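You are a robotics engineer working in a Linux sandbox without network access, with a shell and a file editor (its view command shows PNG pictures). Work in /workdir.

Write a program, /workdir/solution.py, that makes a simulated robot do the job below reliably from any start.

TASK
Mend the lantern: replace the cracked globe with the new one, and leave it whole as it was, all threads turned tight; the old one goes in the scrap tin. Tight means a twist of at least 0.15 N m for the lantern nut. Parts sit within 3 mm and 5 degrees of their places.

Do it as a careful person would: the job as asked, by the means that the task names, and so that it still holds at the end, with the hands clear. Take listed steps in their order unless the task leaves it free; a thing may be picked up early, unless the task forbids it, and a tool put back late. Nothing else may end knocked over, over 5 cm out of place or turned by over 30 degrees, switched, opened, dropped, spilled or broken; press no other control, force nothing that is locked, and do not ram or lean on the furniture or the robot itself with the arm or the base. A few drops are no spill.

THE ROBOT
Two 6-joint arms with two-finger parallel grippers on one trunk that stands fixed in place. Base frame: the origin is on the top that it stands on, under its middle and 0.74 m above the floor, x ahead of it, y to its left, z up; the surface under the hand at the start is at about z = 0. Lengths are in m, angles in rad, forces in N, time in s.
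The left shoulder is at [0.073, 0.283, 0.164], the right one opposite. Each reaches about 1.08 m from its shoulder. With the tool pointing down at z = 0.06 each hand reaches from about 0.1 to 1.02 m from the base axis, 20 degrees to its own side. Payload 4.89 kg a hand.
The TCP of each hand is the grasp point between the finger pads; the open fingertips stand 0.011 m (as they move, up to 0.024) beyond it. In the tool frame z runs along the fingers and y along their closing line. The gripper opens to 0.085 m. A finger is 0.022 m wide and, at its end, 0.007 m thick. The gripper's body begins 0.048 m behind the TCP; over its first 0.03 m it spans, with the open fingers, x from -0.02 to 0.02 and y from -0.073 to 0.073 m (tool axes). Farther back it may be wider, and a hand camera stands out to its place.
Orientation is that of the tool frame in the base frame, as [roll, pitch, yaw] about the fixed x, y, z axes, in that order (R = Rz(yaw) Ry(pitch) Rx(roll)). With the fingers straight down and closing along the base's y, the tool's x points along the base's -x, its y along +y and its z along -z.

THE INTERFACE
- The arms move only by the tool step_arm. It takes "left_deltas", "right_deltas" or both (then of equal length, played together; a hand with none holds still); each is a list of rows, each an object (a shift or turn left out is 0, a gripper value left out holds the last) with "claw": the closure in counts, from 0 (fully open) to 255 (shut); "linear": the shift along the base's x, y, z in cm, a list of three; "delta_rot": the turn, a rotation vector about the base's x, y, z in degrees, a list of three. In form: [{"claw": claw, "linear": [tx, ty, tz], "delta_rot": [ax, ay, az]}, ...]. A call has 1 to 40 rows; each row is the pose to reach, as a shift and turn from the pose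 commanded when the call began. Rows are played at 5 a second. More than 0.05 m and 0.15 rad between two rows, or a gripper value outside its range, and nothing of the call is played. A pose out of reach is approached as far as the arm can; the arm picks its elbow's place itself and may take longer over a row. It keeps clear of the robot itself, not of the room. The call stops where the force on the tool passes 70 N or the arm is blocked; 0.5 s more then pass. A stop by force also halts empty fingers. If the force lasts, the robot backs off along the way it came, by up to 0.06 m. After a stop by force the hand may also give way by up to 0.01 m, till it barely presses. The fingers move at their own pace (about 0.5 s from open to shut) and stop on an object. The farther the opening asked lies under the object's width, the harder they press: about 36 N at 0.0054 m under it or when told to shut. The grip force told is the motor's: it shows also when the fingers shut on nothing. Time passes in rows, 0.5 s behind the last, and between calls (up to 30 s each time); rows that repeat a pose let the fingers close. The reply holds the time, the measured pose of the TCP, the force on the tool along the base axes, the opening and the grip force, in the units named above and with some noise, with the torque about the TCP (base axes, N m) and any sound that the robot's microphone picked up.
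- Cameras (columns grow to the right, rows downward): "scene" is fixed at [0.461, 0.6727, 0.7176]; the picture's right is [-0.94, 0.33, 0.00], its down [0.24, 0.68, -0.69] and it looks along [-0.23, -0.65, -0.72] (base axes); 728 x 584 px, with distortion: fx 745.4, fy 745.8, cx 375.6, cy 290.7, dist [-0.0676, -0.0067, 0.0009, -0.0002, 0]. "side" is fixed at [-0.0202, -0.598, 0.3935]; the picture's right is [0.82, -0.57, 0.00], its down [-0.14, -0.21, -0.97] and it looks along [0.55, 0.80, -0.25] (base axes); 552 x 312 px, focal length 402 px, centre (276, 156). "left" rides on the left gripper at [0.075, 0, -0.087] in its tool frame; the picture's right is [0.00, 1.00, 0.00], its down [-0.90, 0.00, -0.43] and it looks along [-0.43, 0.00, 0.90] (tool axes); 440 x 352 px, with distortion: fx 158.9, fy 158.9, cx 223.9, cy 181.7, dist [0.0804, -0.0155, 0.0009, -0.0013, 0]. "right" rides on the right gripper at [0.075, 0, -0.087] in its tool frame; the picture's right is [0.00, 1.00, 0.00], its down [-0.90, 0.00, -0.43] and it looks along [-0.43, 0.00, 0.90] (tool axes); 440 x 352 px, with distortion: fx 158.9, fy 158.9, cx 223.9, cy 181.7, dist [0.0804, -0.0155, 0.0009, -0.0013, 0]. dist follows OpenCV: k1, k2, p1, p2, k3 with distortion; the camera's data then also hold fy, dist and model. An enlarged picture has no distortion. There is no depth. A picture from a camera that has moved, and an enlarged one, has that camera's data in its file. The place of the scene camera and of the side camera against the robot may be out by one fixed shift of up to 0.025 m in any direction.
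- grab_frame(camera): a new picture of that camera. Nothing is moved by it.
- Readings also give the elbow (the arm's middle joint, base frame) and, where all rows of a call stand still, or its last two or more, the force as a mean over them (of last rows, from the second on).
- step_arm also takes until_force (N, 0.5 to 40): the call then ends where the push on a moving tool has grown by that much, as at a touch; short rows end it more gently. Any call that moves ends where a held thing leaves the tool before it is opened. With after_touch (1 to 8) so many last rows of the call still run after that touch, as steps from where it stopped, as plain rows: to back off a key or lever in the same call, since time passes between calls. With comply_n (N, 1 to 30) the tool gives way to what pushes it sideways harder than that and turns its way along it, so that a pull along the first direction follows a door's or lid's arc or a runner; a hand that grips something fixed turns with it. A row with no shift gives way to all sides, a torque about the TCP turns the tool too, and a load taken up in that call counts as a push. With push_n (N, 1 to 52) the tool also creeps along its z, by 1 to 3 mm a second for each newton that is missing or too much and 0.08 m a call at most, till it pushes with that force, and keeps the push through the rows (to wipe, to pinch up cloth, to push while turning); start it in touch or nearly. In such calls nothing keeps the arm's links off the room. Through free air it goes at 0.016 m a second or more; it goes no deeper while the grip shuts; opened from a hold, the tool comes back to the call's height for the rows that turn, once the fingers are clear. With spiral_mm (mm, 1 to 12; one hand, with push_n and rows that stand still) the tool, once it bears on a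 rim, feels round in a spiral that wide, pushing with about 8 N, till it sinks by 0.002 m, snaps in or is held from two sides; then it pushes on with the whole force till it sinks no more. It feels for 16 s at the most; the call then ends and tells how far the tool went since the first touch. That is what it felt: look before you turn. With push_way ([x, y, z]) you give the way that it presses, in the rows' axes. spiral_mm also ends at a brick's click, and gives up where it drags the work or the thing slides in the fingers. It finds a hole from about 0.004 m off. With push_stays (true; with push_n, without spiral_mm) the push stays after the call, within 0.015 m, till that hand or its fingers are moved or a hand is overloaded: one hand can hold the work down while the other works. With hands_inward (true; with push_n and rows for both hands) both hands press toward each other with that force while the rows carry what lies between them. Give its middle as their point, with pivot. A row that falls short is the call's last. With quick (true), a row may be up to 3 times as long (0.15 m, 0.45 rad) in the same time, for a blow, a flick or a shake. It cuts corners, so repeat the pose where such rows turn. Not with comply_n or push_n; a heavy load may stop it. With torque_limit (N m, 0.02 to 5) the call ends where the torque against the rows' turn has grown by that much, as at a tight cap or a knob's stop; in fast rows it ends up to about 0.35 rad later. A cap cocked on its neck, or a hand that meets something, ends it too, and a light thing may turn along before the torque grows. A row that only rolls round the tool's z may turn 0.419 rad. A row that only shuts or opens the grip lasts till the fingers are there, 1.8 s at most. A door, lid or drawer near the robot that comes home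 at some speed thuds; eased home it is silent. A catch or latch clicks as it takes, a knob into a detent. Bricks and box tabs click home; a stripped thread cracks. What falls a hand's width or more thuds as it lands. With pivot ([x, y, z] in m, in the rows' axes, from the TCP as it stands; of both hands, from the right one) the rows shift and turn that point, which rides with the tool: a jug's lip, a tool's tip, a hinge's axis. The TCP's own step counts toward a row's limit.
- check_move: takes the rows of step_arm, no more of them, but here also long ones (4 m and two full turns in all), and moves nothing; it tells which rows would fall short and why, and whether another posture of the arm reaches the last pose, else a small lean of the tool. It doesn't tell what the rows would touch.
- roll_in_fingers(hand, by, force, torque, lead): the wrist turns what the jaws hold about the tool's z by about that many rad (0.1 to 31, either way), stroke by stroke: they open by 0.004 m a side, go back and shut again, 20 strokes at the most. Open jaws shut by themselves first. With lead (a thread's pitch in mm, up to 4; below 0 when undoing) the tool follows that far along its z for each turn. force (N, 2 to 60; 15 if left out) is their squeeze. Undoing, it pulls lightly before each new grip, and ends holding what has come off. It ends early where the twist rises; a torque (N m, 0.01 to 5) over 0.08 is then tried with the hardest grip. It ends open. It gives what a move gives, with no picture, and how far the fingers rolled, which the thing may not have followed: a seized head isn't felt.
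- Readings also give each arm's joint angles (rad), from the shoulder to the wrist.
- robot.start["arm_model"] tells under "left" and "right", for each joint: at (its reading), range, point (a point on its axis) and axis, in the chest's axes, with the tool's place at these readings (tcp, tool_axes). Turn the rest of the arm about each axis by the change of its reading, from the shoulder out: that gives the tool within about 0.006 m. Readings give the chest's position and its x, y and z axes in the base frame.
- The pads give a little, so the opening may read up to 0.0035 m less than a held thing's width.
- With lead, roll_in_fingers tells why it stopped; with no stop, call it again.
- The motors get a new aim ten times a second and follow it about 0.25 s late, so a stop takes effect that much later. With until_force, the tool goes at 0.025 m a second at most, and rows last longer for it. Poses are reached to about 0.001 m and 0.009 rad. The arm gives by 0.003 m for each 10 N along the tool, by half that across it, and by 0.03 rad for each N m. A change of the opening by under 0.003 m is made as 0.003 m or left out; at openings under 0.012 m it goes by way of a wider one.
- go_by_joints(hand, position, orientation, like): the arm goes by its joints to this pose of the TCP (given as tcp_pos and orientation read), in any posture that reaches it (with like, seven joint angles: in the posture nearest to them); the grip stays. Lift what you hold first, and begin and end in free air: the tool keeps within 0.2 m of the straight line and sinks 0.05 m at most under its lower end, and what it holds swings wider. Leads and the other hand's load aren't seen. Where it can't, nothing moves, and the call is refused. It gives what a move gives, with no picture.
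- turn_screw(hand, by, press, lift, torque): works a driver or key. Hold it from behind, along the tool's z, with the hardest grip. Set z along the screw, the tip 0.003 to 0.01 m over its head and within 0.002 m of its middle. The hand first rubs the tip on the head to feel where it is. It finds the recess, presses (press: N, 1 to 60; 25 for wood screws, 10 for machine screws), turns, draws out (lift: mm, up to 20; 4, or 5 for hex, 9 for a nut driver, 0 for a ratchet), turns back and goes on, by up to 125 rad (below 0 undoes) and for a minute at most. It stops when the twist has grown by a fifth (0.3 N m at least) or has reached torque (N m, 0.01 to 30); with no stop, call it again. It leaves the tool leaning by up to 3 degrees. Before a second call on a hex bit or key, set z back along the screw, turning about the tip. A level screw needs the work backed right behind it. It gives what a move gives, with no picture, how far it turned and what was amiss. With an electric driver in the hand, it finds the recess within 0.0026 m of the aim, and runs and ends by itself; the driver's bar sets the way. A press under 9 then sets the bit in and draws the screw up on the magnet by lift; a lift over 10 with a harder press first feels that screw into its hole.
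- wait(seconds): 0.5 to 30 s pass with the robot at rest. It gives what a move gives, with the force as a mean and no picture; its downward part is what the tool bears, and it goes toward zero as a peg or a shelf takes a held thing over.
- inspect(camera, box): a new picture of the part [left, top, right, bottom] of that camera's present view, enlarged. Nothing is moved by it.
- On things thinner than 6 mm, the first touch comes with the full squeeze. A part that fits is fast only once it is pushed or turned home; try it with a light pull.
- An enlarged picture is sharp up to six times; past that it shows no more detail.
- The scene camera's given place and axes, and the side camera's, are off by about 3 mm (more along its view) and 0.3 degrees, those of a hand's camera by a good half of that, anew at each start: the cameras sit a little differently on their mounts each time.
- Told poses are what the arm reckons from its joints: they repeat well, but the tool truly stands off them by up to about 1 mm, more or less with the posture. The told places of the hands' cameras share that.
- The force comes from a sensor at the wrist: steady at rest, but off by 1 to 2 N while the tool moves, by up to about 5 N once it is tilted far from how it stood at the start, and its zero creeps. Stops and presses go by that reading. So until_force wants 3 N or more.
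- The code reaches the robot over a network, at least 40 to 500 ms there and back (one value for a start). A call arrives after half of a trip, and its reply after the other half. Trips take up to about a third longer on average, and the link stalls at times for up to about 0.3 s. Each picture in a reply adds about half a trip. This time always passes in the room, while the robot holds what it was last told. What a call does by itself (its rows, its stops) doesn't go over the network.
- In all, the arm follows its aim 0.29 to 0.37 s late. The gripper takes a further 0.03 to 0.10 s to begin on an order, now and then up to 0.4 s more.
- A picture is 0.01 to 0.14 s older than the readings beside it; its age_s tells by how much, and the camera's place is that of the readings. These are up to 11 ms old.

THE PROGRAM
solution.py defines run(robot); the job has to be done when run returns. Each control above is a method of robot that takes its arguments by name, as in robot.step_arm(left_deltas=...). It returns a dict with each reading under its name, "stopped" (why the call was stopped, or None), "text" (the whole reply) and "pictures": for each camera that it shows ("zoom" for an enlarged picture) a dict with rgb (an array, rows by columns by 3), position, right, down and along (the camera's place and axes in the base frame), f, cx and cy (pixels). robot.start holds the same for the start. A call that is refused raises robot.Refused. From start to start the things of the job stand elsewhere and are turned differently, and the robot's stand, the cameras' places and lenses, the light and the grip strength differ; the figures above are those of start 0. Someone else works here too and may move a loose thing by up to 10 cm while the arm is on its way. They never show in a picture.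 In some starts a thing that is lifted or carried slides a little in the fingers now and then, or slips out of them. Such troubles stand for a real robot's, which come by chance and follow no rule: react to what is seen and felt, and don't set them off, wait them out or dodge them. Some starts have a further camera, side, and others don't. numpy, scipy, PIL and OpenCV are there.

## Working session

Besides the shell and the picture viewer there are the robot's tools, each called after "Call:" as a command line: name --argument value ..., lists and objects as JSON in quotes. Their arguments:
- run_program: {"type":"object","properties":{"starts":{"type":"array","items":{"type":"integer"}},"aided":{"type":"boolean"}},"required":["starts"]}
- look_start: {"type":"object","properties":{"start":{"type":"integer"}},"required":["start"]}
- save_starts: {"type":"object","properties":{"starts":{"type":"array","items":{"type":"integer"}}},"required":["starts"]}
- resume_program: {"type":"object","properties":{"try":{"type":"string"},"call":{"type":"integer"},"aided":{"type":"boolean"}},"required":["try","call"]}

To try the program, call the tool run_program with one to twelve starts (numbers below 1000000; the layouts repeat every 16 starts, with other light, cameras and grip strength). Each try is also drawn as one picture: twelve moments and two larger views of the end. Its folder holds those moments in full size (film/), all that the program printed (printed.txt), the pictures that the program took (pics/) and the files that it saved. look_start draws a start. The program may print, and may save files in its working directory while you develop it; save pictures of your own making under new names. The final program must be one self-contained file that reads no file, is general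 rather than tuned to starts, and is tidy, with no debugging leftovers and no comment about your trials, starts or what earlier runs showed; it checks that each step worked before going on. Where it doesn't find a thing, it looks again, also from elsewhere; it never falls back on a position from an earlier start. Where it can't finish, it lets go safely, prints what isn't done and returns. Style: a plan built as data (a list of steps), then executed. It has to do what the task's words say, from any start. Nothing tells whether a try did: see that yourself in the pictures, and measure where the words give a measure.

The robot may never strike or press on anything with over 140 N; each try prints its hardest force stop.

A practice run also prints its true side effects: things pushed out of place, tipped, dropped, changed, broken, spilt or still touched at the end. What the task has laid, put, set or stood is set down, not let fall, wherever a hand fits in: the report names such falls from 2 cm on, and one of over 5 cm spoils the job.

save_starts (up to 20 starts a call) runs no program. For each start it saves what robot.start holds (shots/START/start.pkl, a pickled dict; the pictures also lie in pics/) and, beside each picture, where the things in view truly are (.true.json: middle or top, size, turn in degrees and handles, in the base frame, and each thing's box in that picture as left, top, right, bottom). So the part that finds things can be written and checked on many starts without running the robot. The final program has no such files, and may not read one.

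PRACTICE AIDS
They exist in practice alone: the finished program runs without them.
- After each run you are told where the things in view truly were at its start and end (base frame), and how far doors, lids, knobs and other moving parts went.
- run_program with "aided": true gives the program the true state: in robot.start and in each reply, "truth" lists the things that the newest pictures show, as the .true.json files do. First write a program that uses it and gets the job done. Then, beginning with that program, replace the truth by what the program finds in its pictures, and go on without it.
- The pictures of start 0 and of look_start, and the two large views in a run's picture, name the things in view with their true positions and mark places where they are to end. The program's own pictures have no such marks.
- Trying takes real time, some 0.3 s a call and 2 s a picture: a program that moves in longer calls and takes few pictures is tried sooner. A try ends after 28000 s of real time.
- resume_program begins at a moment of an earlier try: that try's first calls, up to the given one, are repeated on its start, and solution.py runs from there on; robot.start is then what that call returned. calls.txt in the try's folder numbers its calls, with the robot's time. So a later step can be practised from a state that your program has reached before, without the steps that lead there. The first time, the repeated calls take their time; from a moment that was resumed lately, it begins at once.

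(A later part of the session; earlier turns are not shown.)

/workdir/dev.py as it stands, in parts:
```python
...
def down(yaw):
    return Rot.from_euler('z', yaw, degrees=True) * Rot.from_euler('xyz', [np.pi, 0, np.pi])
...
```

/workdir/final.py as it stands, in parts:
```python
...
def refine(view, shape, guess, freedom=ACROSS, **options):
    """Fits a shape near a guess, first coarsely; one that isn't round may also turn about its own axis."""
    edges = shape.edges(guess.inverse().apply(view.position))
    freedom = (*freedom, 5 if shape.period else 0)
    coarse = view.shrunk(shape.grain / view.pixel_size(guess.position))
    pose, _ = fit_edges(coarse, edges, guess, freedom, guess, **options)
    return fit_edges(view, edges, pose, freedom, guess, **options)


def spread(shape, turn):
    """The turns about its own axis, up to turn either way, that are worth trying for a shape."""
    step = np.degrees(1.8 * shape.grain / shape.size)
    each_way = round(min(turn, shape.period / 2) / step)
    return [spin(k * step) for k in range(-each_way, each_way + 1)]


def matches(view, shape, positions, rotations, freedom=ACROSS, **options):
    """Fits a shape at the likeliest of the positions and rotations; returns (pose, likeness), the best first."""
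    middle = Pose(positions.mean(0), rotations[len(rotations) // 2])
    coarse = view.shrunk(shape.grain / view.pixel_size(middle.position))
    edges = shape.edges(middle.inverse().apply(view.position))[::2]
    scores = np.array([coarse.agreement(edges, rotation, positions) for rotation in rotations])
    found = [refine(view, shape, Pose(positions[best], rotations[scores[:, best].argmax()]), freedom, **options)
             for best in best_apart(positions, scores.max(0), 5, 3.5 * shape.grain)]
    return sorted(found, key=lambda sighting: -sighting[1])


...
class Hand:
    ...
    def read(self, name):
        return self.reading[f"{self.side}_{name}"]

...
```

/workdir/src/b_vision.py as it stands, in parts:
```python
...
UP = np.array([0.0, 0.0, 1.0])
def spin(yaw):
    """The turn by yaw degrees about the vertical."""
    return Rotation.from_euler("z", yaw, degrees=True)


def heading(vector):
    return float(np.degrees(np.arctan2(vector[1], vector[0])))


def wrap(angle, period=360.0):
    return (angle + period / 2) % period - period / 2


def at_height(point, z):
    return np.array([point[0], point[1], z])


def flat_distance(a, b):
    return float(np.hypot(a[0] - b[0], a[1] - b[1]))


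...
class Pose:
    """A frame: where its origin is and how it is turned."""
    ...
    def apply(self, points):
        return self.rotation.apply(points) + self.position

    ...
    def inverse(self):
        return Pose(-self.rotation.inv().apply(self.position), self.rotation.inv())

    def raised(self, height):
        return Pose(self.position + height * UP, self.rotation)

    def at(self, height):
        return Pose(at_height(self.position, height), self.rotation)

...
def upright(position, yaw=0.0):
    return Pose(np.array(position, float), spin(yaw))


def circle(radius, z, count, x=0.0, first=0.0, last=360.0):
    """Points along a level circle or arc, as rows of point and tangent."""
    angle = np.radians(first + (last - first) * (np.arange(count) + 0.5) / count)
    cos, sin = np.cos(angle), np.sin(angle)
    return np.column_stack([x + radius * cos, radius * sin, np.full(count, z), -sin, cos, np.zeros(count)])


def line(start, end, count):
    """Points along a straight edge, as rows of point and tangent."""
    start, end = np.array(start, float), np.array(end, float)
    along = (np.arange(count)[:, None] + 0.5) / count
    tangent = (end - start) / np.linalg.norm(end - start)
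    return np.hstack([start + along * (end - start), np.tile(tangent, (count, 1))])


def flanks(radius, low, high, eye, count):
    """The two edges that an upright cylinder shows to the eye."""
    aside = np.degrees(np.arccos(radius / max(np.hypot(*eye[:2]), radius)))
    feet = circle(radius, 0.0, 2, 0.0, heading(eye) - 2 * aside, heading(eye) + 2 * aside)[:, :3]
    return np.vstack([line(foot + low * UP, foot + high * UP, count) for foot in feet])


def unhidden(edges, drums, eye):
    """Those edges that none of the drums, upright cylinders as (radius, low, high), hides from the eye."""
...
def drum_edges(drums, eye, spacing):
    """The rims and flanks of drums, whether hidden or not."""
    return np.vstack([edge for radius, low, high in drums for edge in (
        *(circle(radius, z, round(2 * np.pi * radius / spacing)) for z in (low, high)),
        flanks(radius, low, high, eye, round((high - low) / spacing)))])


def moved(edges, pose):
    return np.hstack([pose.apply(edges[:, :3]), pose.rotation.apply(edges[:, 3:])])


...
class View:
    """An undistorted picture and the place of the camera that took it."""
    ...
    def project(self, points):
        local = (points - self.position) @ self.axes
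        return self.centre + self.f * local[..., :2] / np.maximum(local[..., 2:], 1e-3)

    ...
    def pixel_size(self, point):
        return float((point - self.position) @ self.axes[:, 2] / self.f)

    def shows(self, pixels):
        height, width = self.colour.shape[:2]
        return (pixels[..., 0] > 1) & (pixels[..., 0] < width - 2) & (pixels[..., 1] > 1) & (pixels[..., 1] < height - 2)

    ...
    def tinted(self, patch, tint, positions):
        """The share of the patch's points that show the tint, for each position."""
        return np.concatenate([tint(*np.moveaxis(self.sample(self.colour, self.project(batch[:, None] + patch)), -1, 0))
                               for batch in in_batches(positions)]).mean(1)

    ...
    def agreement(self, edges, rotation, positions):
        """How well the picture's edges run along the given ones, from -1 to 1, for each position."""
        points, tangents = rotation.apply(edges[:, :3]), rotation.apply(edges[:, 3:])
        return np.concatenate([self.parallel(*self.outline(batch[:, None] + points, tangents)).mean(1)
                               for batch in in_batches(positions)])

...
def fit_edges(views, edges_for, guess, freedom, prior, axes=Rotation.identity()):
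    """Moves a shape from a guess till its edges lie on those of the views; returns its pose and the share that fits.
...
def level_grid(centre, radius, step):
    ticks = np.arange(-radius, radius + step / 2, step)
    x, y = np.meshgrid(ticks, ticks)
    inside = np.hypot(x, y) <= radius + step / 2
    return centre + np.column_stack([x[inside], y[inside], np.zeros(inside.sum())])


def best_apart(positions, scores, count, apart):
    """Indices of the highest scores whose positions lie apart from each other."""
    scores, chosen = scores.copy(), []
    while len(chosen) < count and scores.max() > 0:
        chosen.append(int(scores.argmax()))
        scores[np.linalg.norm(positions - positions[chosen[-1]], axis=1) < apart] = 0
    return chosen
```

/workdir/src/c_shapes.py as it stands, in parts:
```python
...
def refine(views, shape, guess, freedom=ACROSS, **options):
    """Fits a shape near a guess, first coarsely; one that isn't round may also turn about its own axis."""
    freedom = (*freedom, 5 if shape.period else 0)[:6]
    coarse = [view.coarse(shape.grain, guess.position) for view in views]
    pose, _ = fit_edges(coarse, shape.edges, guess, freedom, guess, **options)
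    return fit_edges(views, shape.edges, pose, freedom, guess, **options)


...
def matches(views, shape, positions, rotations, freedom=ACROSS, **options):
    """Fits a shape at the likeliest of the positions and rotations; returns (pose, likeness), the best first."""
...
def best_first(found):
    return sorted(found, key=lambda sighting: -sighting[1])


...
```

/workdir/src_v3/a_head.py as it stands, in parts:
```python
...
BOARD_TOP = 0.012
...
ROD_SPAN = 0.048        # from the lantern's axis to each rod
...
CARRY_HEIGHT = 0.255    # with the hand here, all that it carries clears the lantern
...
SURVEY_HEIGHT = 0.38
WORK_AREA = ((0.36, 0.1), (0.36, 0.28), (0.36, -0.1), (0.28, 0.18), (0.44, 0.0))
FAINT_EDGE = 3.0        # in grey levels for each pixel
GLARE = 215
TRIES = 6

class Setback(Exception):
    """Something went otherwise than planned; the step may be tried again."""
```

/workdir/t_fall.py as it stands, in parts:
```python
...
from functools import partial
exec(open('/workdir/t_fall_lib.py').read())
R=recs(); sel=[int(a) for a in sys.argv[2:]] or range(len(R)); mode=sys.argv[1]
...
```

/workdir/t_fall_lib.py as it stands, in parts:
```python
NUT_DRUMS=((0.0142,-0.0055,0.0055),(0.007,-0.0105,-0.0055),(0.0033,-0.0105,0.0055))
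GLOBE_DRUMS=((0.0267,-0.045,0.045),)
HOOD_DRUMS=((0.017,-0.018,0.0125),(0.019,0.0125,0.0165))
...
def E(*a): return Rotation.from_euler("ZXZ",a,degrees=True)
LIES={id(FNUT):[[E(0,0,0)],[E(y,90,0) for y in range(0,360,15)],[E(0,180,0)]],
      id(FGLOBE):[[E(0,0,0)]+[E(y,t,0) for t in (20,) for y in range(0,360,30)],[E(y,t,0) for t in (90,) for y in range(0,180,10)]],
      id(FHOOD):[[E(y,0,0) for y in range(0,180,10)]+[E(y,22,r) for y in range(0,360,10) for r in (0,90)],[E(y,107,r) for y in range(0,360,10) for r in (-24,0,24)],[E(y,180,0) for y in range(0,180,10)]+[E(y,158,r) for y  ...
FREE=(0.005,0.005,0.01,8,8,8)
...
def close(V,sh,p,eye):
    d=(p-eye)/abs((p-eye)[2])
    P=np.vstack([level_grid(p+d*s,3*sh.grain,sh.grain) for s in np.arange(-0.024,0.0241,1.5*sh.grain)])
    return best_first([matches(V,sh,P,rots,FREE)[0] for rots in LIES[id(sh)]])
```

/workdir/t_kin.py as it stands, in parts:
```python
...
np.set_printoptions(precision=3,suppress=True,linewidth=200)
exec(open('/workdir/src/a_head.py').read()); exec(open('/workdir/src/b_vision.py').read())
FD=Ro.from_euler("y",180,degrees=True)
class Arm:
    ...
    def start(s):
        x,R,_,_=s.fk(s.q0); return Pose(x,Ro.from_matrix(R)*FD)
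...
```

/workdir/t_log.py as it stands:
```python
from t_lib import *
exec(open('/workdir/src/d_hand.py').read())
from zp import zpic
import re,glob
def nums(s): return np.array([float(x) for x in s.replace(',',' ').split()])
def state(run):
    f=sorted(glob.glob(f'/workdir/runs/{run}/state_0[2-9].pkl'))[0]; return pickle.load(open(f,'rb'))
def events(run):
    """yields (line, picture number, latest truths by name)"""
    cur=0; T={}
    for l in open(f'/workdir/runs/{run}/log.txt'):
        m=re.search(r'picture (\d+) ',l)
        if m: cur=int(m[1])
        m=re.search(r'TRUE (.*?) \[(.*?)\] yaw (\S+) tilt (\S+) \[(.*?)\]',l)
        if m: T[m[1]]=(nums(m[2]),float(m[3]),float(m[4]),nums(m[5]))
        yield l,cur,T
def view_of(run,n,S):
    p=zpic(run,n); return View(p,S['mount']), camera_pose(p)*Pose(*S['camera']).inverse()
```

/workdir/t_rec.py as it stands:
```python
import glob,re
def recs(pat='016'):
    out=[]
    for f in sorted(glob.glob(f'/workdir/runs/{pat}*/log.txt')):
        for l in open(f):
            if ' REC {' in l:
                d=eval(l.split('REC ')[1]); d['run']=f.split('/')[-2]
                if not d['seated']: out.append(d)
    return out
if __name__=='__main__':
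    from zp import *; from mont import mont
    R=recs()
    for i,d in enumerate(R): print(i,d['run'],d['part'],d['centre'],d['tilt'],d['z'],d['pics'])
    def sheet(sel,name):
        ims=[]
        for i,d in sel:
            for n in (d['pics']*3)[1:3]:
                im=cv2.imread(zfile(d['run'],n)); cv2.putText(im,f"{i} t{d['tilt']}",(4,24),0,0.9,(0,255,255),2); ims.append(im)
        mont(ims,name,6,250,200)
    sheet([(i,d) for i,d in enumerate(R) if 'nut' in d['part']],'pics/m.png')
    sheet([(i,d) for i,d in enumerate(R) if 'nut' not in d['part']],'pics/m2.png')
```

View /workdir/pics/m.png

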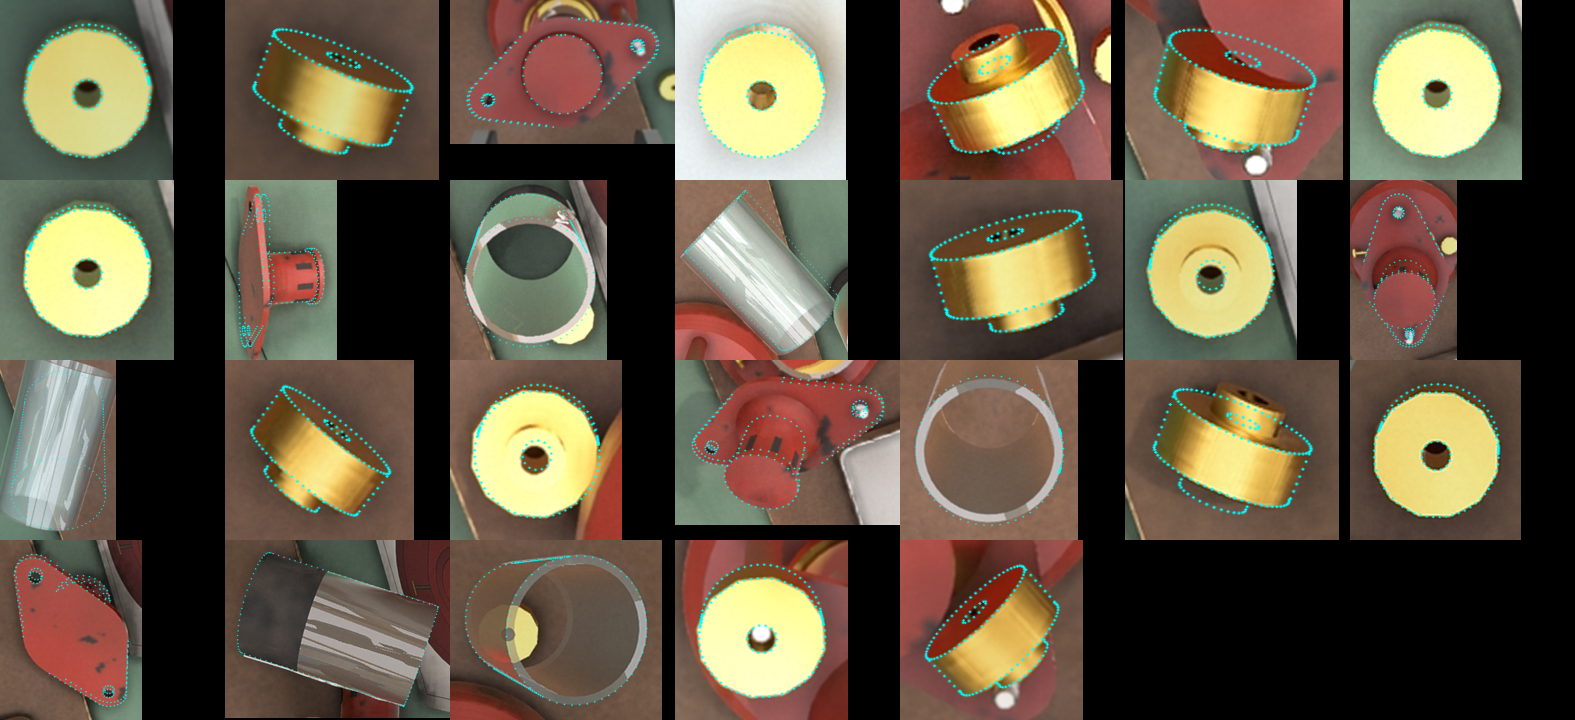

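```bash
cd /workdir && python3 - <<'EOF'
s=open('t_fall_lib.py').read()
s=s.replace("GLOBE_DRUMS=((0.0267,-0.045,0.045),)","GLOBE_DRUMS=((0.0267,-0.045,0.045),(0.02365,-0.045,0.045))")
s=s.replace("[[E(0,0,0)]+[E(y,t,0) for t in (20,) for y in range(0,360,30)],","[[E(0,0,0)],[E(y,t,0) for t in (20,) for y in range(0,360,30)],")
s=s.replace("    return best_first([matches(V,sh,P,rots,FREE)[0] for rots in LIES[id(sh)]])","""    F=best_first([matches(V,sh,P,rots,FREE)[0] for rots in LIES[id(sh)]])
    F=best_first(F[:1]+[refine(V,sh,F[0][0]*Pose(np.zeros(3),E(0,180,0)),FREE)])
    return [(p,(q-0.3)*sum(len(sh.edges(p.inverse().apply(v.position))) for v in V)/100) for p,q in F]+F[:1]""")
open('t_fall_lib.py','w').write(s)
EOF
python3 t_fall.py close 0 1 3 4 9 10 12 14 16 18 19 22 23 24 25 > o1.txt & python3 t_fall.py wide; wait; cat o1.txt | cut -c1-120
```

```text
0 first nut 0 227mm t19 0.91 | 226mm t21 0.91 | 5mm t23 0.85 | 10mm t2 0.72 0.8s
1 second nut 90 175mm t12 0.51 | 177mm t27 0.51 | 288mm t23 0.44 | 281mm t9 0.39 0.7s
2 hood 21 26mm t111 0.43 | 103mm t112 0.40 | 100mm t111 0.40 | 15mm t111 0.39 8.5s
3 first nut 0 13mm t18 0.88 | 13mm t18 0.88 | 13mm t19 0.88 | 16mm t17 0.88 1.2s
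4 second nut 90 247mm t24 0.84 | 233mm t1 0.84 | 232mm t1 0.84 | 232mm t1 0.83 1.2s
5 first nut 90 83mm t3 0.79 | 83mm t3 0.79 | 92mm t75 0.59 | 160mm t12 0.49 1.1s
6 first nut 0 251mm t25 0.86 | 260mm t3 0.77 | 8mm t25 0.77 | 5mm t2 0.70 1.1s
7 second nut 0 5mm t2 0.73 | 7mm t2 0.72 | 108mm t2 0.70 | 107mm t2 0.70 1.0s
8 hood 109 306mm t111 0.59 | 330mm t111 0.52 | 299mm t110 0.50 | 307mm t111 0.49 5.0s
9 cracked globe 180 148mm t15 0.91 | 151mm t12 0.90 | 156mm t4 0.79 | 134mm t13 0.70 4.0s
10 new globe 90 108mm t20 0.82 | 103mm t23 0.72 | 95mm t22 0.62 | 90mm t20 0.51 4.7s
11 first nut 90 236mm t26 0.85 | 240mm t2 0.79 | 240mm t3 0.79 | 240mm t3 0.78 0.7s
12 second nut 180 6mm t1 0.66 | 9mm t1 0.65 | 6mm t1 0.65 | 5mm t90 0.53 0.3s
13 hood 0 30mm t162 0.45 | 85mm t169 0.39 | 83mm t158 0.39 | 26mm t173 0.36 8.6s
14 new globe 90 10mm t90 0.60 | 2mm t90 0.57 | 335mm t92 0.55 | 183mm t21 0.45 5.9s
15 first nut 90 200mm t19 0.90 | 201mm t19 0.90 | 200mm t20 0.89 | 18mm t21 0.54 0.9s
16 second nut 180 2mm t2 0.88 | 121mm t89 0.65 | 69mm t81 0.50 | 68mm t80 0.46 0.6s
17 hood 25 21mm t91 0.39 | 104mm t105 0.34 | 114mm t105 0.34 | 126mm t105 0.32 7.4s
18 new globe 0 201mm t21 0.72 | 198mm t22 0.71 | 24mm t16 0.69 | 183mm t4 0.64 4.8s
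19 first nut 90 202mm t2 0.83 | 202mm t2 0.83 | 204mm t76 0.57 | 102mm t82 0.50 0.7s
20 second nut 0 6mm t15 0.96 | 5mm t15 0.96 | 5mm t15 0.96 | 5mm t16 0.96 0.6s
21 hood 158 25mm t25 0.48 | 16mm t156 0.45 | 25mm t151 0.44 | 206mm t161 0.40 6.8s
22 cracked globe 100 185mm t9 0.94 | 251mm t23 0.84 | 173mm t12 0.76 | 168mm t15 0.69 5.0s
23 new globe 19 123mm t18 0.72 | 117mm t17 0.71 | 113mm t19 0.64 | 112mm t10 0.63 5.2s
24 first nut 0 3mm t15 0.95 | 3mm t15 0.95 | 3mm t15 0.95 | 3mm t15 0.94 0.5s
25 first nut 90 87mm t19 0.93 | 87mm t18 0.92 | 87mm t18 0.92 | 87mm t18 0.92 0.5s
0 first nut 0 1mm t4 0.94 | 5mm t176 0.51 | 1mm t4 0.71 [-1.3502  0.2346 -0.0738] 1.1s
1 second nut 90 2mm t91 0.96 | 5mm t89 0.50 | 2mm t91 0.60 [-1.4645  0.7804  0.0181] 1.0s
3 first nut 0 1mm t1 1.01 | 4mm t179 0.59 | 1mm t1 0.78 [ 0.9835 -0.2153 -1.0052] 0.9s
4 second nut 90 1mm t90 1.18 | 5mm t90 0.65 | 1mm t90 0.72 [ 0.7706 -0.1214 -0.3797] 0.9s
9 cracked globe 180 1mm t4 0.99 | 3mm t178 0.56 | 1mm t4 0.63 [-0.8043 -0.9746 -0.15  ] 0.7s
10 new globe 90 5mm t89 0.47 | 6mm t91 0.41 | 5mm t89 0.45 [ 3.6123  3.43   -1.7194] 0.8s
12 second nut 180 5mm t2 0.78 | 1mm t178 1.06 | 5mm t2 0.66 [-0.4322 -0.6087 -5.0251] 1.2s
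14 new globe 90 16mm t2 -0.04 | 21mm t175 -0.50 | 16mm t2 0.29 [ -8.3601 -12.3556  -4.4112] 0.9s
16 second nut 180 6mm t3 0.62 | 1mm t178 0.81 | 6mm t3 0.58 [ 0.1379 -0.1664 -5.7786] 1.0s
18 new globe 0 1mm t1 1.12 | 7mm t179 0.27 | 1mm t1 0.68 [-1.1366  0.3475 -0.0755] 0.7s
19 first nut 90 5mm t89 0.54 | 2mm t89 0.45 | 5mm t89 0.49 [-2.817  -4.136   0.1431] 1.0s
22 cracked globe 100 2mm t80 0.95 | 2mm t100 0.95 | 2mm t80 0.59 [ 0.6725 -1.4252 -0.6204] 0.9s
23 new globe 19 2mm t19 1.59 | 1mm t161 1.58 | 2mm t19 0.72 [ 0.7429 -1.2938  0.7182] 0.8s
24 first nut 0 1mm t1 0.84 | 5mm t178 0.46 | 1mm t1 0.73 [ 0.7185 -0.0528 -0.0699] 1.3s
25 first nut 90 2mm t90 1.10 | 6mm t90 0.60 | 2mm t90 0.66 [-1.4946  0.2007 -1.2389] 1.0s
```

```bash
cd /workdir && cat > src/c_shapes.py <<'EOF'


# ---------------------------------------------------------------- the parts

def is_brass(red, green, blue):
    yellow = (green - blue > 0.25 * green) & (green > 0.6 * red) & (red > 0.85 * green) & (red > 120)
    return yellow | (np.minimum(red, green) > GLARE)


def is_red(red, green, blue):
    return (red > 1.35 * green) & (red - green > 2.5 * (green - blue))


def is_pale(red, green, blue):
    return (np.minimum(red, blue) > 0.72 * green) & (green > 0.8 * np.maximum(red, blue)) & (green > 100)


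def is_anything(red, green, blue):
    return red + green + blue > 0


def nut_edges(eye):
    corners = circle(0.01455, 0.0, 12)[:, :3]
    return np.vstack([line(corners[k - 1], corners[k], 5) for k in range(12)] + [circle(0.0033, 0.0, 20)])


def plate_edges():
    bend = np.degrees(np.arccos((0.033 - 0.012) / ROD_SPAN))
    normal = spin(bend).apply([1.0, 0.0, 0.0])
    sides = [line(0.033 * normal * mirror, ([ROD_SPAN, 0, 0] + 0.012 * normal) * mirror, 10)
             for mirror in ([1, 1, 1], [1, -1, 1])]
    half = np.vstack(sides + [circle(0.012, 0.0, 10, ROD_SPAN, -bend, bend), circle(0.0036, 0.0, 12, ROD_SPAN)])
    return np.vstack([half, moved(half, upright([0, 0, 0], 180))])


def hood_edges(eye):
    return np.vstack([plate_edges(), circle(0.019, 0.0425, 40)])


def globe_edges(eye):
    return np.vstack([circle(0.0267, 0.0, 48), circle(0.02365, 0.0, 48)])


def rod_edges(eye):
    away = heading(-eye)
    return np.vstack([circle(0.0021, 0.0, 16), circle(0.003, -0.0014, 8, 0.0, away - 70, away + 70),
                      flanks(0.003, -0.011, -0.002, eye, 8)])


def tin_edges(eye):
    side = np.vstack([edge for bend in (0.012, 0.009) for edge in (
        line([0.057 + bend, -0.057, 0], [0.057 + bend, 0.057, 0], 10),
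        moved(circle(bend, 0.0, 6, 0.0, 0, 90), upright([0.057, 0.057, 0])))])
    return np.vstack([moved(side, upright([0, 0, 0], yaw)) for yaw in (0, 90, 180, 270)])


def tank_edges(eye):
    rods = [circle(0.0055, 0.1436, 14, x) for x in (-ROD_SPAN, ROD_SPAN)]
    return np.vstack(rods + [circle(0.032, 0.062, 36), circle(0.0298, 0.062, 36), circle(0.009, 0.076, 20)])


def fallen_nut_edges(eye):
    drums = ((0.0142, -0.0055, 0.0055), (0.007, -0.0105, -0.0055), (0.0033, -0.0105, 0.0055))
    return unhidden(drum_edges(drums, eye, 0.0015), drums, eye)


def fallen_globe_edges(eye):
    drums = ((0.0267, -0.045, 0.045), (0.02365, -0.045, 0.045))
    return unhidden(drum_edges(drums, eye, 0.003), drums, eye)


def fallen_hood_edges(eye):
    chimney, plate = ((0.017, -0.018, 0.0125), (0.019, 0.0125, 0.0165)), (0.033, -0.03, -0.026)
    faces = [moved(plate_edges(), upright(z * UP)) for z in plate[1:]]
    return unhidden(np.vstack([drum_edges(chimney, eye, 0.003), *faces]), (*chimney, plate), eye)


@dataclass(frozen=True)
class Shape:
    """How a thing looks from above and what room it takes, in its own frame."""
    edges: Callable      # its edges as seen from a point
    patch: np.ndarray    # points on it ...
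    tint: Callable       # ... and the test for their colour
    period: float        # the turn after which it looks the same, 0 if it is round
    size: float          # half its width
    grain: float         # the pixel size that is enough to find it
    likeness: float      # the least share of its edges that has to fit
    depth: float = 0.0   # from its origin down to its foot
    bulk: tuple = ()     # upright cylinders that enclose it: x, y, radius, top


@dataclass(frozen=True)
class FallenShape(Shape):
    """How a part looks from any side. The origin is at its middle."""
    middle: float = 0.0  # where that is on the axis of the part's own frame
    lies: tuple = ()     # for each way in which it may come to rest, the rotations that are worth trying


def lie(tilt, step=360, rolls=(0,)):
    return [Rotation.from_euler("ZXZ", [yaw, tilt, roll], degrees=True) for yaw in range(0, 360, step) for roll in rolls]


NUT = Shape(nut_edges, circle(0.009, 0.0, 8), is_brass, period=30, size=0.0145, grain=0.001, likeness=0.5,
            depth=0.016, bulk=((0, 0, 0.015, 0),))
HOOD = Shape(hood_edges, circle(0.012, 0.045, 8), is_red, period=180, size=0.06, grain=0.0012, likeness=0.4,
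             depth=0.004, bulk=((0, 0, 0.033, 0.049), (-0.04, 0, 0.02, 0), (0.04, 0, 0.02, 0)))
GLOBE = Shape(globe_edges, circle(0.025, 0.0, 8), is_anything, period=0, size=0.027, grain=0.0008, likeness=0.52,
              depth=0.09, bulk=((0, 0, 0.027, 0),))
TIN = Shape(tin_edges, circle(0.055, -0.021, 12), is_pale, period=90, size=0.07, grain=0.0015, likeness=0.35,
            depth=0.025, bulk=((0, 0, 0.07, 0), *((x, y, 0.035, 0) for x in (-0.04, 0.04) for y in (-0.04, 0.04))))
TANK = Shape(tank_edges, circle(0.045, 0.052, 12), is_red, period=180, size=0.066, grain=0.0012, likeness=0.4,
             depth=-BOARD_TOP, bulk=((0, 0, 0.066, 0.062), (0, 0, 0.035, 0.196),
                                     (-ROD_SPAN, 0, 0.016, 0.17), (ROD_SPAN, 0, 0.016, 0.17)))
ROD = Shape(rod_edges, circle(0.0, 0.0, 1), is_anything, period=0, size=0.003, grain=0.0002, likeness=0.45)
FALLEN_NUT = FallenShape(fallen_nut_edges, circle(0.006, 0.0, 8), is_brass, period=0, size=0.0145, grain=0.0012,
                         likeness=0.4, depth=0.01, middle=-0.0055, lies=(lie(0), lie(90, 15), lie(180)))
FALLEN_HOOD = FallenShape(fallen_hood_edges, circle(0.01, 0.0, 8), is_red, period=180, size=0.06, grain=0.0025,
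                          likeness=0.3, depth=0.026, middle=0.026,
                          lies=(lie(0, 8), lie(22, 8, (0, 90)), lie(107, 8, (-25, -12, 0, 12, 25))))
FALLEN_GLOBE = FallenShape(fallen_globe_edges, circle(0.0, 0.0, 1), is_anything, period=0, size=0.05, grain=0.0025,
                           likeness=0.33, depth=0.036, middle=-0.045, lies=(lie(0), lie(20, 24), lie(90, 8)[:23]))

NEARBY = 0.012
ACROSS = (0.003, 0.003, 0, 0, 0)
ANY_HEIGHT = (0.003, 0.003, 0.004, 0, 0)
IN_FINGERS = (0.004, 0.002, 0.004, 1, 5)
ANY_WAY = (0.005, 0.005, 0.01, 8, 8, 8)
CHANCE_LIKENESS = 0.25
UPSIDE_DOWN = Pose(np.zeros(3), Rotation.from_euler("x", 180, degrees=True))


def refine(views, shape, guess, freedom=ACROSS, **options):
    """Fits a shape near a guess, first coarsely; one that isn't round may also turn about its own axis."""
    freedom = (*freedom, 5 if shape.period else 0)[:6]
    coarse = [view.coarse(shape.grain, guess.position) for view in views]
    pose, _ = fit_edges(coarse, shape.edges, guess, freedom, guess, **options)
    return fit_edges(views, shape.edges, pose, freedom, guess, **options)


def spread(shape, turn):
    """The turns about its own axis, up to turn either way, that are worth trying for a shape."""
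    step = np.degrees(1.8 * shape.grain / shape.size)
    each_way = round(min(turn, shape.period / 2) / step)
    return [spin(k * step) for k in range(-each_way, each_way + 1)]


def matches(views, shape, positions, rotations, freedom=ACROSS, apart=0.0, **options):
    """Fits a shape at the likeliest of the positions and rotations; returns (pose, likeness), the best first."""
    if not len(positions):
        return []
    middle, scores = positions.mean(0), np.zeros((len(rotations), len(positions)))
    for view in views:
        coarse = view.coarse(shape.grain, middle)
        for score, rotation in zip(scores, rotations):
            score += coarse.agreement(shape.edges(rotation.inv().apply(view.position - middle))[::2], rotation, positions)
    found = [refine(views, shape, Pose(positions[best], rotations[scores[:, best].argmax()]), freedom, **options)
             for best in best_apart(positions, scores.max(0), 5, max(apart, 3.5 * shape.grain))]
    return sorted(found, key=lambda sighting: -sighting[1])


def possible_places(view, shape, centre, radius, allowed=None):
    """The positions in view, level with a centre and within radius of it. A wide search goes by colour first."""
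    coarse = view.coarse(shape.grain, centre)
    positions = level_grid(centre, radius, 1.2 * coarse.pixel_size(centre))
    tests = [lambda points: coarse.shows(coarse.project(points))]
    if allowed:
        tests.append(allowed)
    if radius > NEARBY:
        tests.append(lambda points: coarse.tinted(shape.patch[:, :3], shape.tint, points) > 0.55)
    for test in tests:
        positions = positions[test(positions)] if len(positions) else positions
    return positions


def sightings(view, shape, guess, radius, turn=180.0, allowed=None):
    """Where an upright shape may be, level with a guess and within radius and turn of it."""
    rotations = [about * guess.rotation for about in spread(shape, turn)]
    return matches([view], shape, possible_places(view, shape, guess.position, radius, allowed), rotations)


def how_it_lies(views, shape, point):
    """The pose and likeness of a fallen shape near a point, from views from several sides."""
    def evidence(sighting):
        pose, likeness = sighting
        count = sum(len(shape.edges(pose.inverse().apply(view.position))) for view in views)
        return count * (likeness - CHANCE_LIKENESS)

    heights = np.arange(-0.025, 0.025, 1.5 * shape.grain)
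    positions = np.vstack([level_grid(point + z * UP, 0.6 * shape.size, 1.3 * shape.grain) for z in heights])
    found = [sighting for rotations in shape.lies for sighting in matches(views, shape, positions, rotations, ANY_WAY)]
    best = max(found, key=evidence, default=(upright(point), 0.0))
    if shape is FALLEN_NUT:
        best = max(best, refine(views, shape, best[0] * UPSIDE_DOWN, ANY_WAY), key=evidence)
    return best


EOF
sed -n '/^class Board/,$p' src_v3/c_shapes.py >> src/c_shapes.py
cat > src/d_hand.py <<'EOF'


# ---------------------------------------------------------------- the hands

FINGERS_DOWN = Rotation.from_euler("y", 180, degrees=True)
FULL_OPENING = 0.085
LIGHT_TOUCH = 4.0
FIRM_TOUCH = 6.0
EASY_YAW = -45.0        # the middle of the range in which the wrist is used


def claw(opening):
    return int(round(255 * (1 - opening / FULL_OPENING)))


def hand_bulk(opening):
    """Upright cylinders that enclose the hand, in its frame: x, y, radius, bottom."""
    fingers = [(0, side * (opening / 2 + out), radius, bottom)
               for side in (-1, 1) for out, radius, bottom in ((0.004, 0.012, -0.024), (0.015, 0.02, 0.01))]
    return fingers + [(0, 0, 0.05, 0.045), (-0.082, 0, 0.032, 0.068), (0.045, 0, 0.035, 0.09)]


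def camera_pose(picture):
    return Pose(np.array(picture["position"]),
                Rotation.from_matrix(np.column_stack([picture[axis] for axis in ("right", "down", "along")])))


def easy_yaw(yaw):
    """Of a yaw and its opposite, the one that is nearer the middle of the wrist's range."""
    return EASY_YAW + wrap(yaw - EASY_YAW, 180)


class Hand:
    """One arm with its gripper and camera. Its pose is upright when the fingers point down and close along y."""

    def __init__(self, robot, side):
        self.robot, self.side, self.reading = robot, side, robot.start
        self.outward = 1 if side == "left" else -1
        self.base = np.array(robot.start["arm_model"][side]["point"][0])
        self.reading_error, self.looks = np.zeros(3), []
        self.pose = self.aim = self.measured_pose()
        self.poses_averaged = 1
        self.lens = robot.start["pictures"][side]
        self.camera = self.pose.inverse() * camera_pose(self.lens)
        self.mount_error = np.zeros(6)

    def read(self, name):
        return self.reading[f"{self.side}_{name}"]

    def measured_pose(self):
        return Pose(self.read("tcp_pos") - self.reading_error,
                    Rotation.from_euler("xyz", self.read("orientation")) * FINGERS_DOWN)

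    def way_to(self, goal):
        """The shift in cm and the turn in degrees that lead to a pose, the long way round if the wrist needs it."""
        turn = (goal.rotation * self.aim.rotation.inv()).as_rotvec(degrees=True)
        if abs(turn[2]) > 90 and abs(wrap(self.aim.yaw - EASY_YAW) + turn[2]) > 180:
            turn *= 1 - 360 / np.linalg.norm(turn)
        return 100 * (goal.position - self.aim.position), turn

    def is_at(self, goal):
        shift, turn = self.way_to(goal)
        return np.linalg.norm(shift) < 0.2 and np.linalg.norm(turn) < 1.5

    def play(self, rows, **options):
        """Plays rows; tells whether a force or torque limit among the options ended them.

        Rows count from the commanded pose, which isn't told, and the measured one scatters round it. So the
        commanded pose is followed through the rows and averaged with what is measured.
        """
        self.reading = self.robot.step_arm(**{f"{self.side}_deltas": rows}, **options)
        self.pose, stopped = self.measured_pose(), self.reading["stopped"]
        shift, turn = (np.array(rows[-1].get(key, np.zeros(3))) for key in ("linear", "delta_rot"))
        self.aim = Pose(self.aim.position + shift / 100, Rotation.from_rotvec(turn, degrees=True) * self.aim.rotation)
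        self.poses_averaged = min(self.poses_averaged + 1, 6) if self.is_at(self.pose) and not stopped else 1
        shift, turn = (way / self.poses_averaged for way in self.way_to(self.pose))
        self.aim = Pose(self.aim.position + shift / 100, Rotation.from_rotvec(turn, degrees=True) * self.aim.rotation)
        if stopped and (not options or "left the tool" in stopped):
            raise Setback(stopped.split(";")[0])
        return bool(stopped)

    def move(self, goal, pace=0.03, **options):
        shift, turn = self.way_to(goal)
        count = int(min(38, max(np.linalg.norm(shift) / (100 * pace), np.linalg.norm(turn) / 7))) + 1
        rows = [{"linear": list(k / count * shift), "delta_rot": list(k / count * turn)} for k in range(1, count + 1)]
        return self.play(rows + rows[-1:], **options)

    def feel(self, goal, pace=0.005, **options):
        """Moves gently; tells whether it touched something on the way."""
        return self.move(goal, pace, until_force=LIGHT_TOUCH, **options)

    def wiggle(self, radius):
        """Goes once round a small level circle while pressing down."""
        round_trip = circle(100 * radius, 0.0, 10)[:, :3]
        self.play([{"linear": list(point)} for point in round_trip] + [{}] * 2, push_n=FIRM_TOUCH)

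    def rise(self, height=CARRY_HEIGHT):
        if self.aim.position[2] < height - 0.002:
            self.move(self.aim.at(height), pace=0.015)

    def travel(self, goal):
        """Goes over everything to a pose in free air."""
        if flat_distance(self.pose.position, goal.position) > 0.03 or np.linalg.norm(self.way_to(goal)[1]) > 20:
            self.rise()
            self.move(goal.at(max(CARRY_HEIGHT, goal.position[2])))
        shift, turn = self.way_to(goal)
        if np.linalg.norm(shift) > 0.1 or np.linalg.norm(turn) > 1:
            self.move(goal, pace=0.02)

    def stand_by(self, yaw):
        """Goes upright to its own side of the place where the hands meet."""
        self.travel(upright(MEETING + [0, 0.2 * self.outward, 0], yaw))

    def straighten(self):
        """If the hand leans far over, backs it out along its fingers and brings it upright."""
        if self.aim.tilt > 25:
            self.move(self.aim * upright(BACK_OFF * UP), pace=0.01)
            self.stand_by(self.aim.yaw)

    def rest(self):
        """Goes out of the other arm's way."""
        self.straighten()
        self.rise(SURVEY_HEIGHT)
        self.travel(upright([0.5, 0.45 * self.outward, SURVEY_HEIGHT]))

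    def reaches(self, goal):
        ways = map(self.way_to, (goal.at(CARRY_HEIGHT), goal.raised(-0.005)))
        rows = [{"linear": list(shift), "delta_rot": list(turn)} for shift, turn in ways]
        return "hand would fall short" not in self.robot.check_move(**{f"{self.side}_deltas": rows})["text"]

    def grip(self, opening):
        self.play([{"claw": claw(opening)}] * 2)

    def holds(self, width):
        return self.read("gripper_force") > 6 and abs(self.read("grip_width") - width) < 0.005

    def look(self, point, half):
        """An enlarged view of what lies within half of a point."""
        x, y, z = (self.pose * self.camera).inverse().apply(point)
        aside = np.array([x, y]) / max(z, 0.02)
        size = np.array(self.lens["rgb"].shape[1::-1])
        bulge = 1 + self.lens.get("dist", [0])[0] * min(aside @ aside, 2)
        middle = np.clip([self.lens["cx"], self.lens["cy"]] + self.lens["f"] * aside * bulge, 20, size - 20)
        reach = max(30, half * self.lens["f"] / max(z, 0.02)) * size / size[1]
        box = [*np.maximum(middle - reach, 0), *np.minimum(middle + reach, size)]
        picture = self.robot.inspect(camera=self.side, box=[int(edge) for edge in box])["pictures"]["zoom"]
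        self.pose = camera_pose(picture) * self.camera.inverse()
        self.looks.append((self.pose.rotation, picture["position"] - self.read("tcp_pos")))
        return View(picture, self.mount_error)

    def peer(self, point, height, yaw, half, aside=0.0):
        """A view with the camera straight over a point, or that far to one side of it."""
        x, y, _ = self.camera.position
        self.travel(upright(at_height(point, height), yaw) * upright([-x, aside - y, 0]))
        return self.look(point, half)

    def align(self):
        """Makes the told places of the tool and of the camera agree, from the looks taken at several turns."""
        terms = np.vstack([np.hstack([rotation.as_matrix(), -np.eye(3)]) for rotation, _ in self.looks])
        gaps = np.concatenate([apart - rotation.apply(self.camera.position) for rotation, apart in self.looks])
        change = np.linalg.solve(terms.T @ terms + 0.05 * np.eye(6), terms.T @ gaps)
        self.camera, self.reading_error = Pose(self.camera.position + change[:3], self.camera.rotation), change[3:]
        self.pose = self.aim = self.measured_pose()
        self.poses_averaged = 1
EOF
python3 - <<'EOF'
a=open('/workdir/src/a_head.py').read()
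a=a.replace("WORK_AREA =","MEETING = np.array([0.4, 0.0, 0.42])    # where one hand gives a part to the other\nBACK_OFF = 0.08\nWORK_AREA =")
a=a.replace("TRIES = 6","TRIES = 8")
open('/workdir/src/a_head.py','w').write(a)
EOF
```

```text
(no output)
```

```bash
cd /workdir && wc -l src/*.py && grep -n "MEETING\|TRIES" src/a_head.py && tail -22 src/c_shapes.py | head -8 && diff -q src/e_job.py src_v3/e_job.py
```

```text
   39 src/a_head.py
  250 src/b_vision.py
  223 src/c_shapes.py
  164 src/d_hand.py
  562 src/e_job.py
   41 src/f_plan.py
   40 src/x_resume.py
   72 src/z_dev.py
 1391 total
28:MEETING = np.array([0.4, 0.0, 0.42])    # where one hand gives a part to the other
33:TRIES = 8
        wood = np.median(views[0].sample(views[0].colour, views[0].project(ring)[None])[0], axis=0)
        points = []
        for view in views:
            hue = view.colour / (view.colour.sum(2, keepdims=True) + 1)
            alike = (np.abs(hue - wood / wood.sum()).sum(2) < 0.07) & (view.colour.sum(2) > 0.5 * wood.sum())
            alike = cv2.morphologyEx(alike.astype(np.uint8), cv2.MORPH_OPEN, np.ones((5, 5), np.uint8))
            _, labels, stats, _ = cv2.connectedComponentsWithStats(alike)
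            large = np.flatnonzero(stats[:, cv2.CC_STAT_AREA] > 0.02 * alike.size)
```

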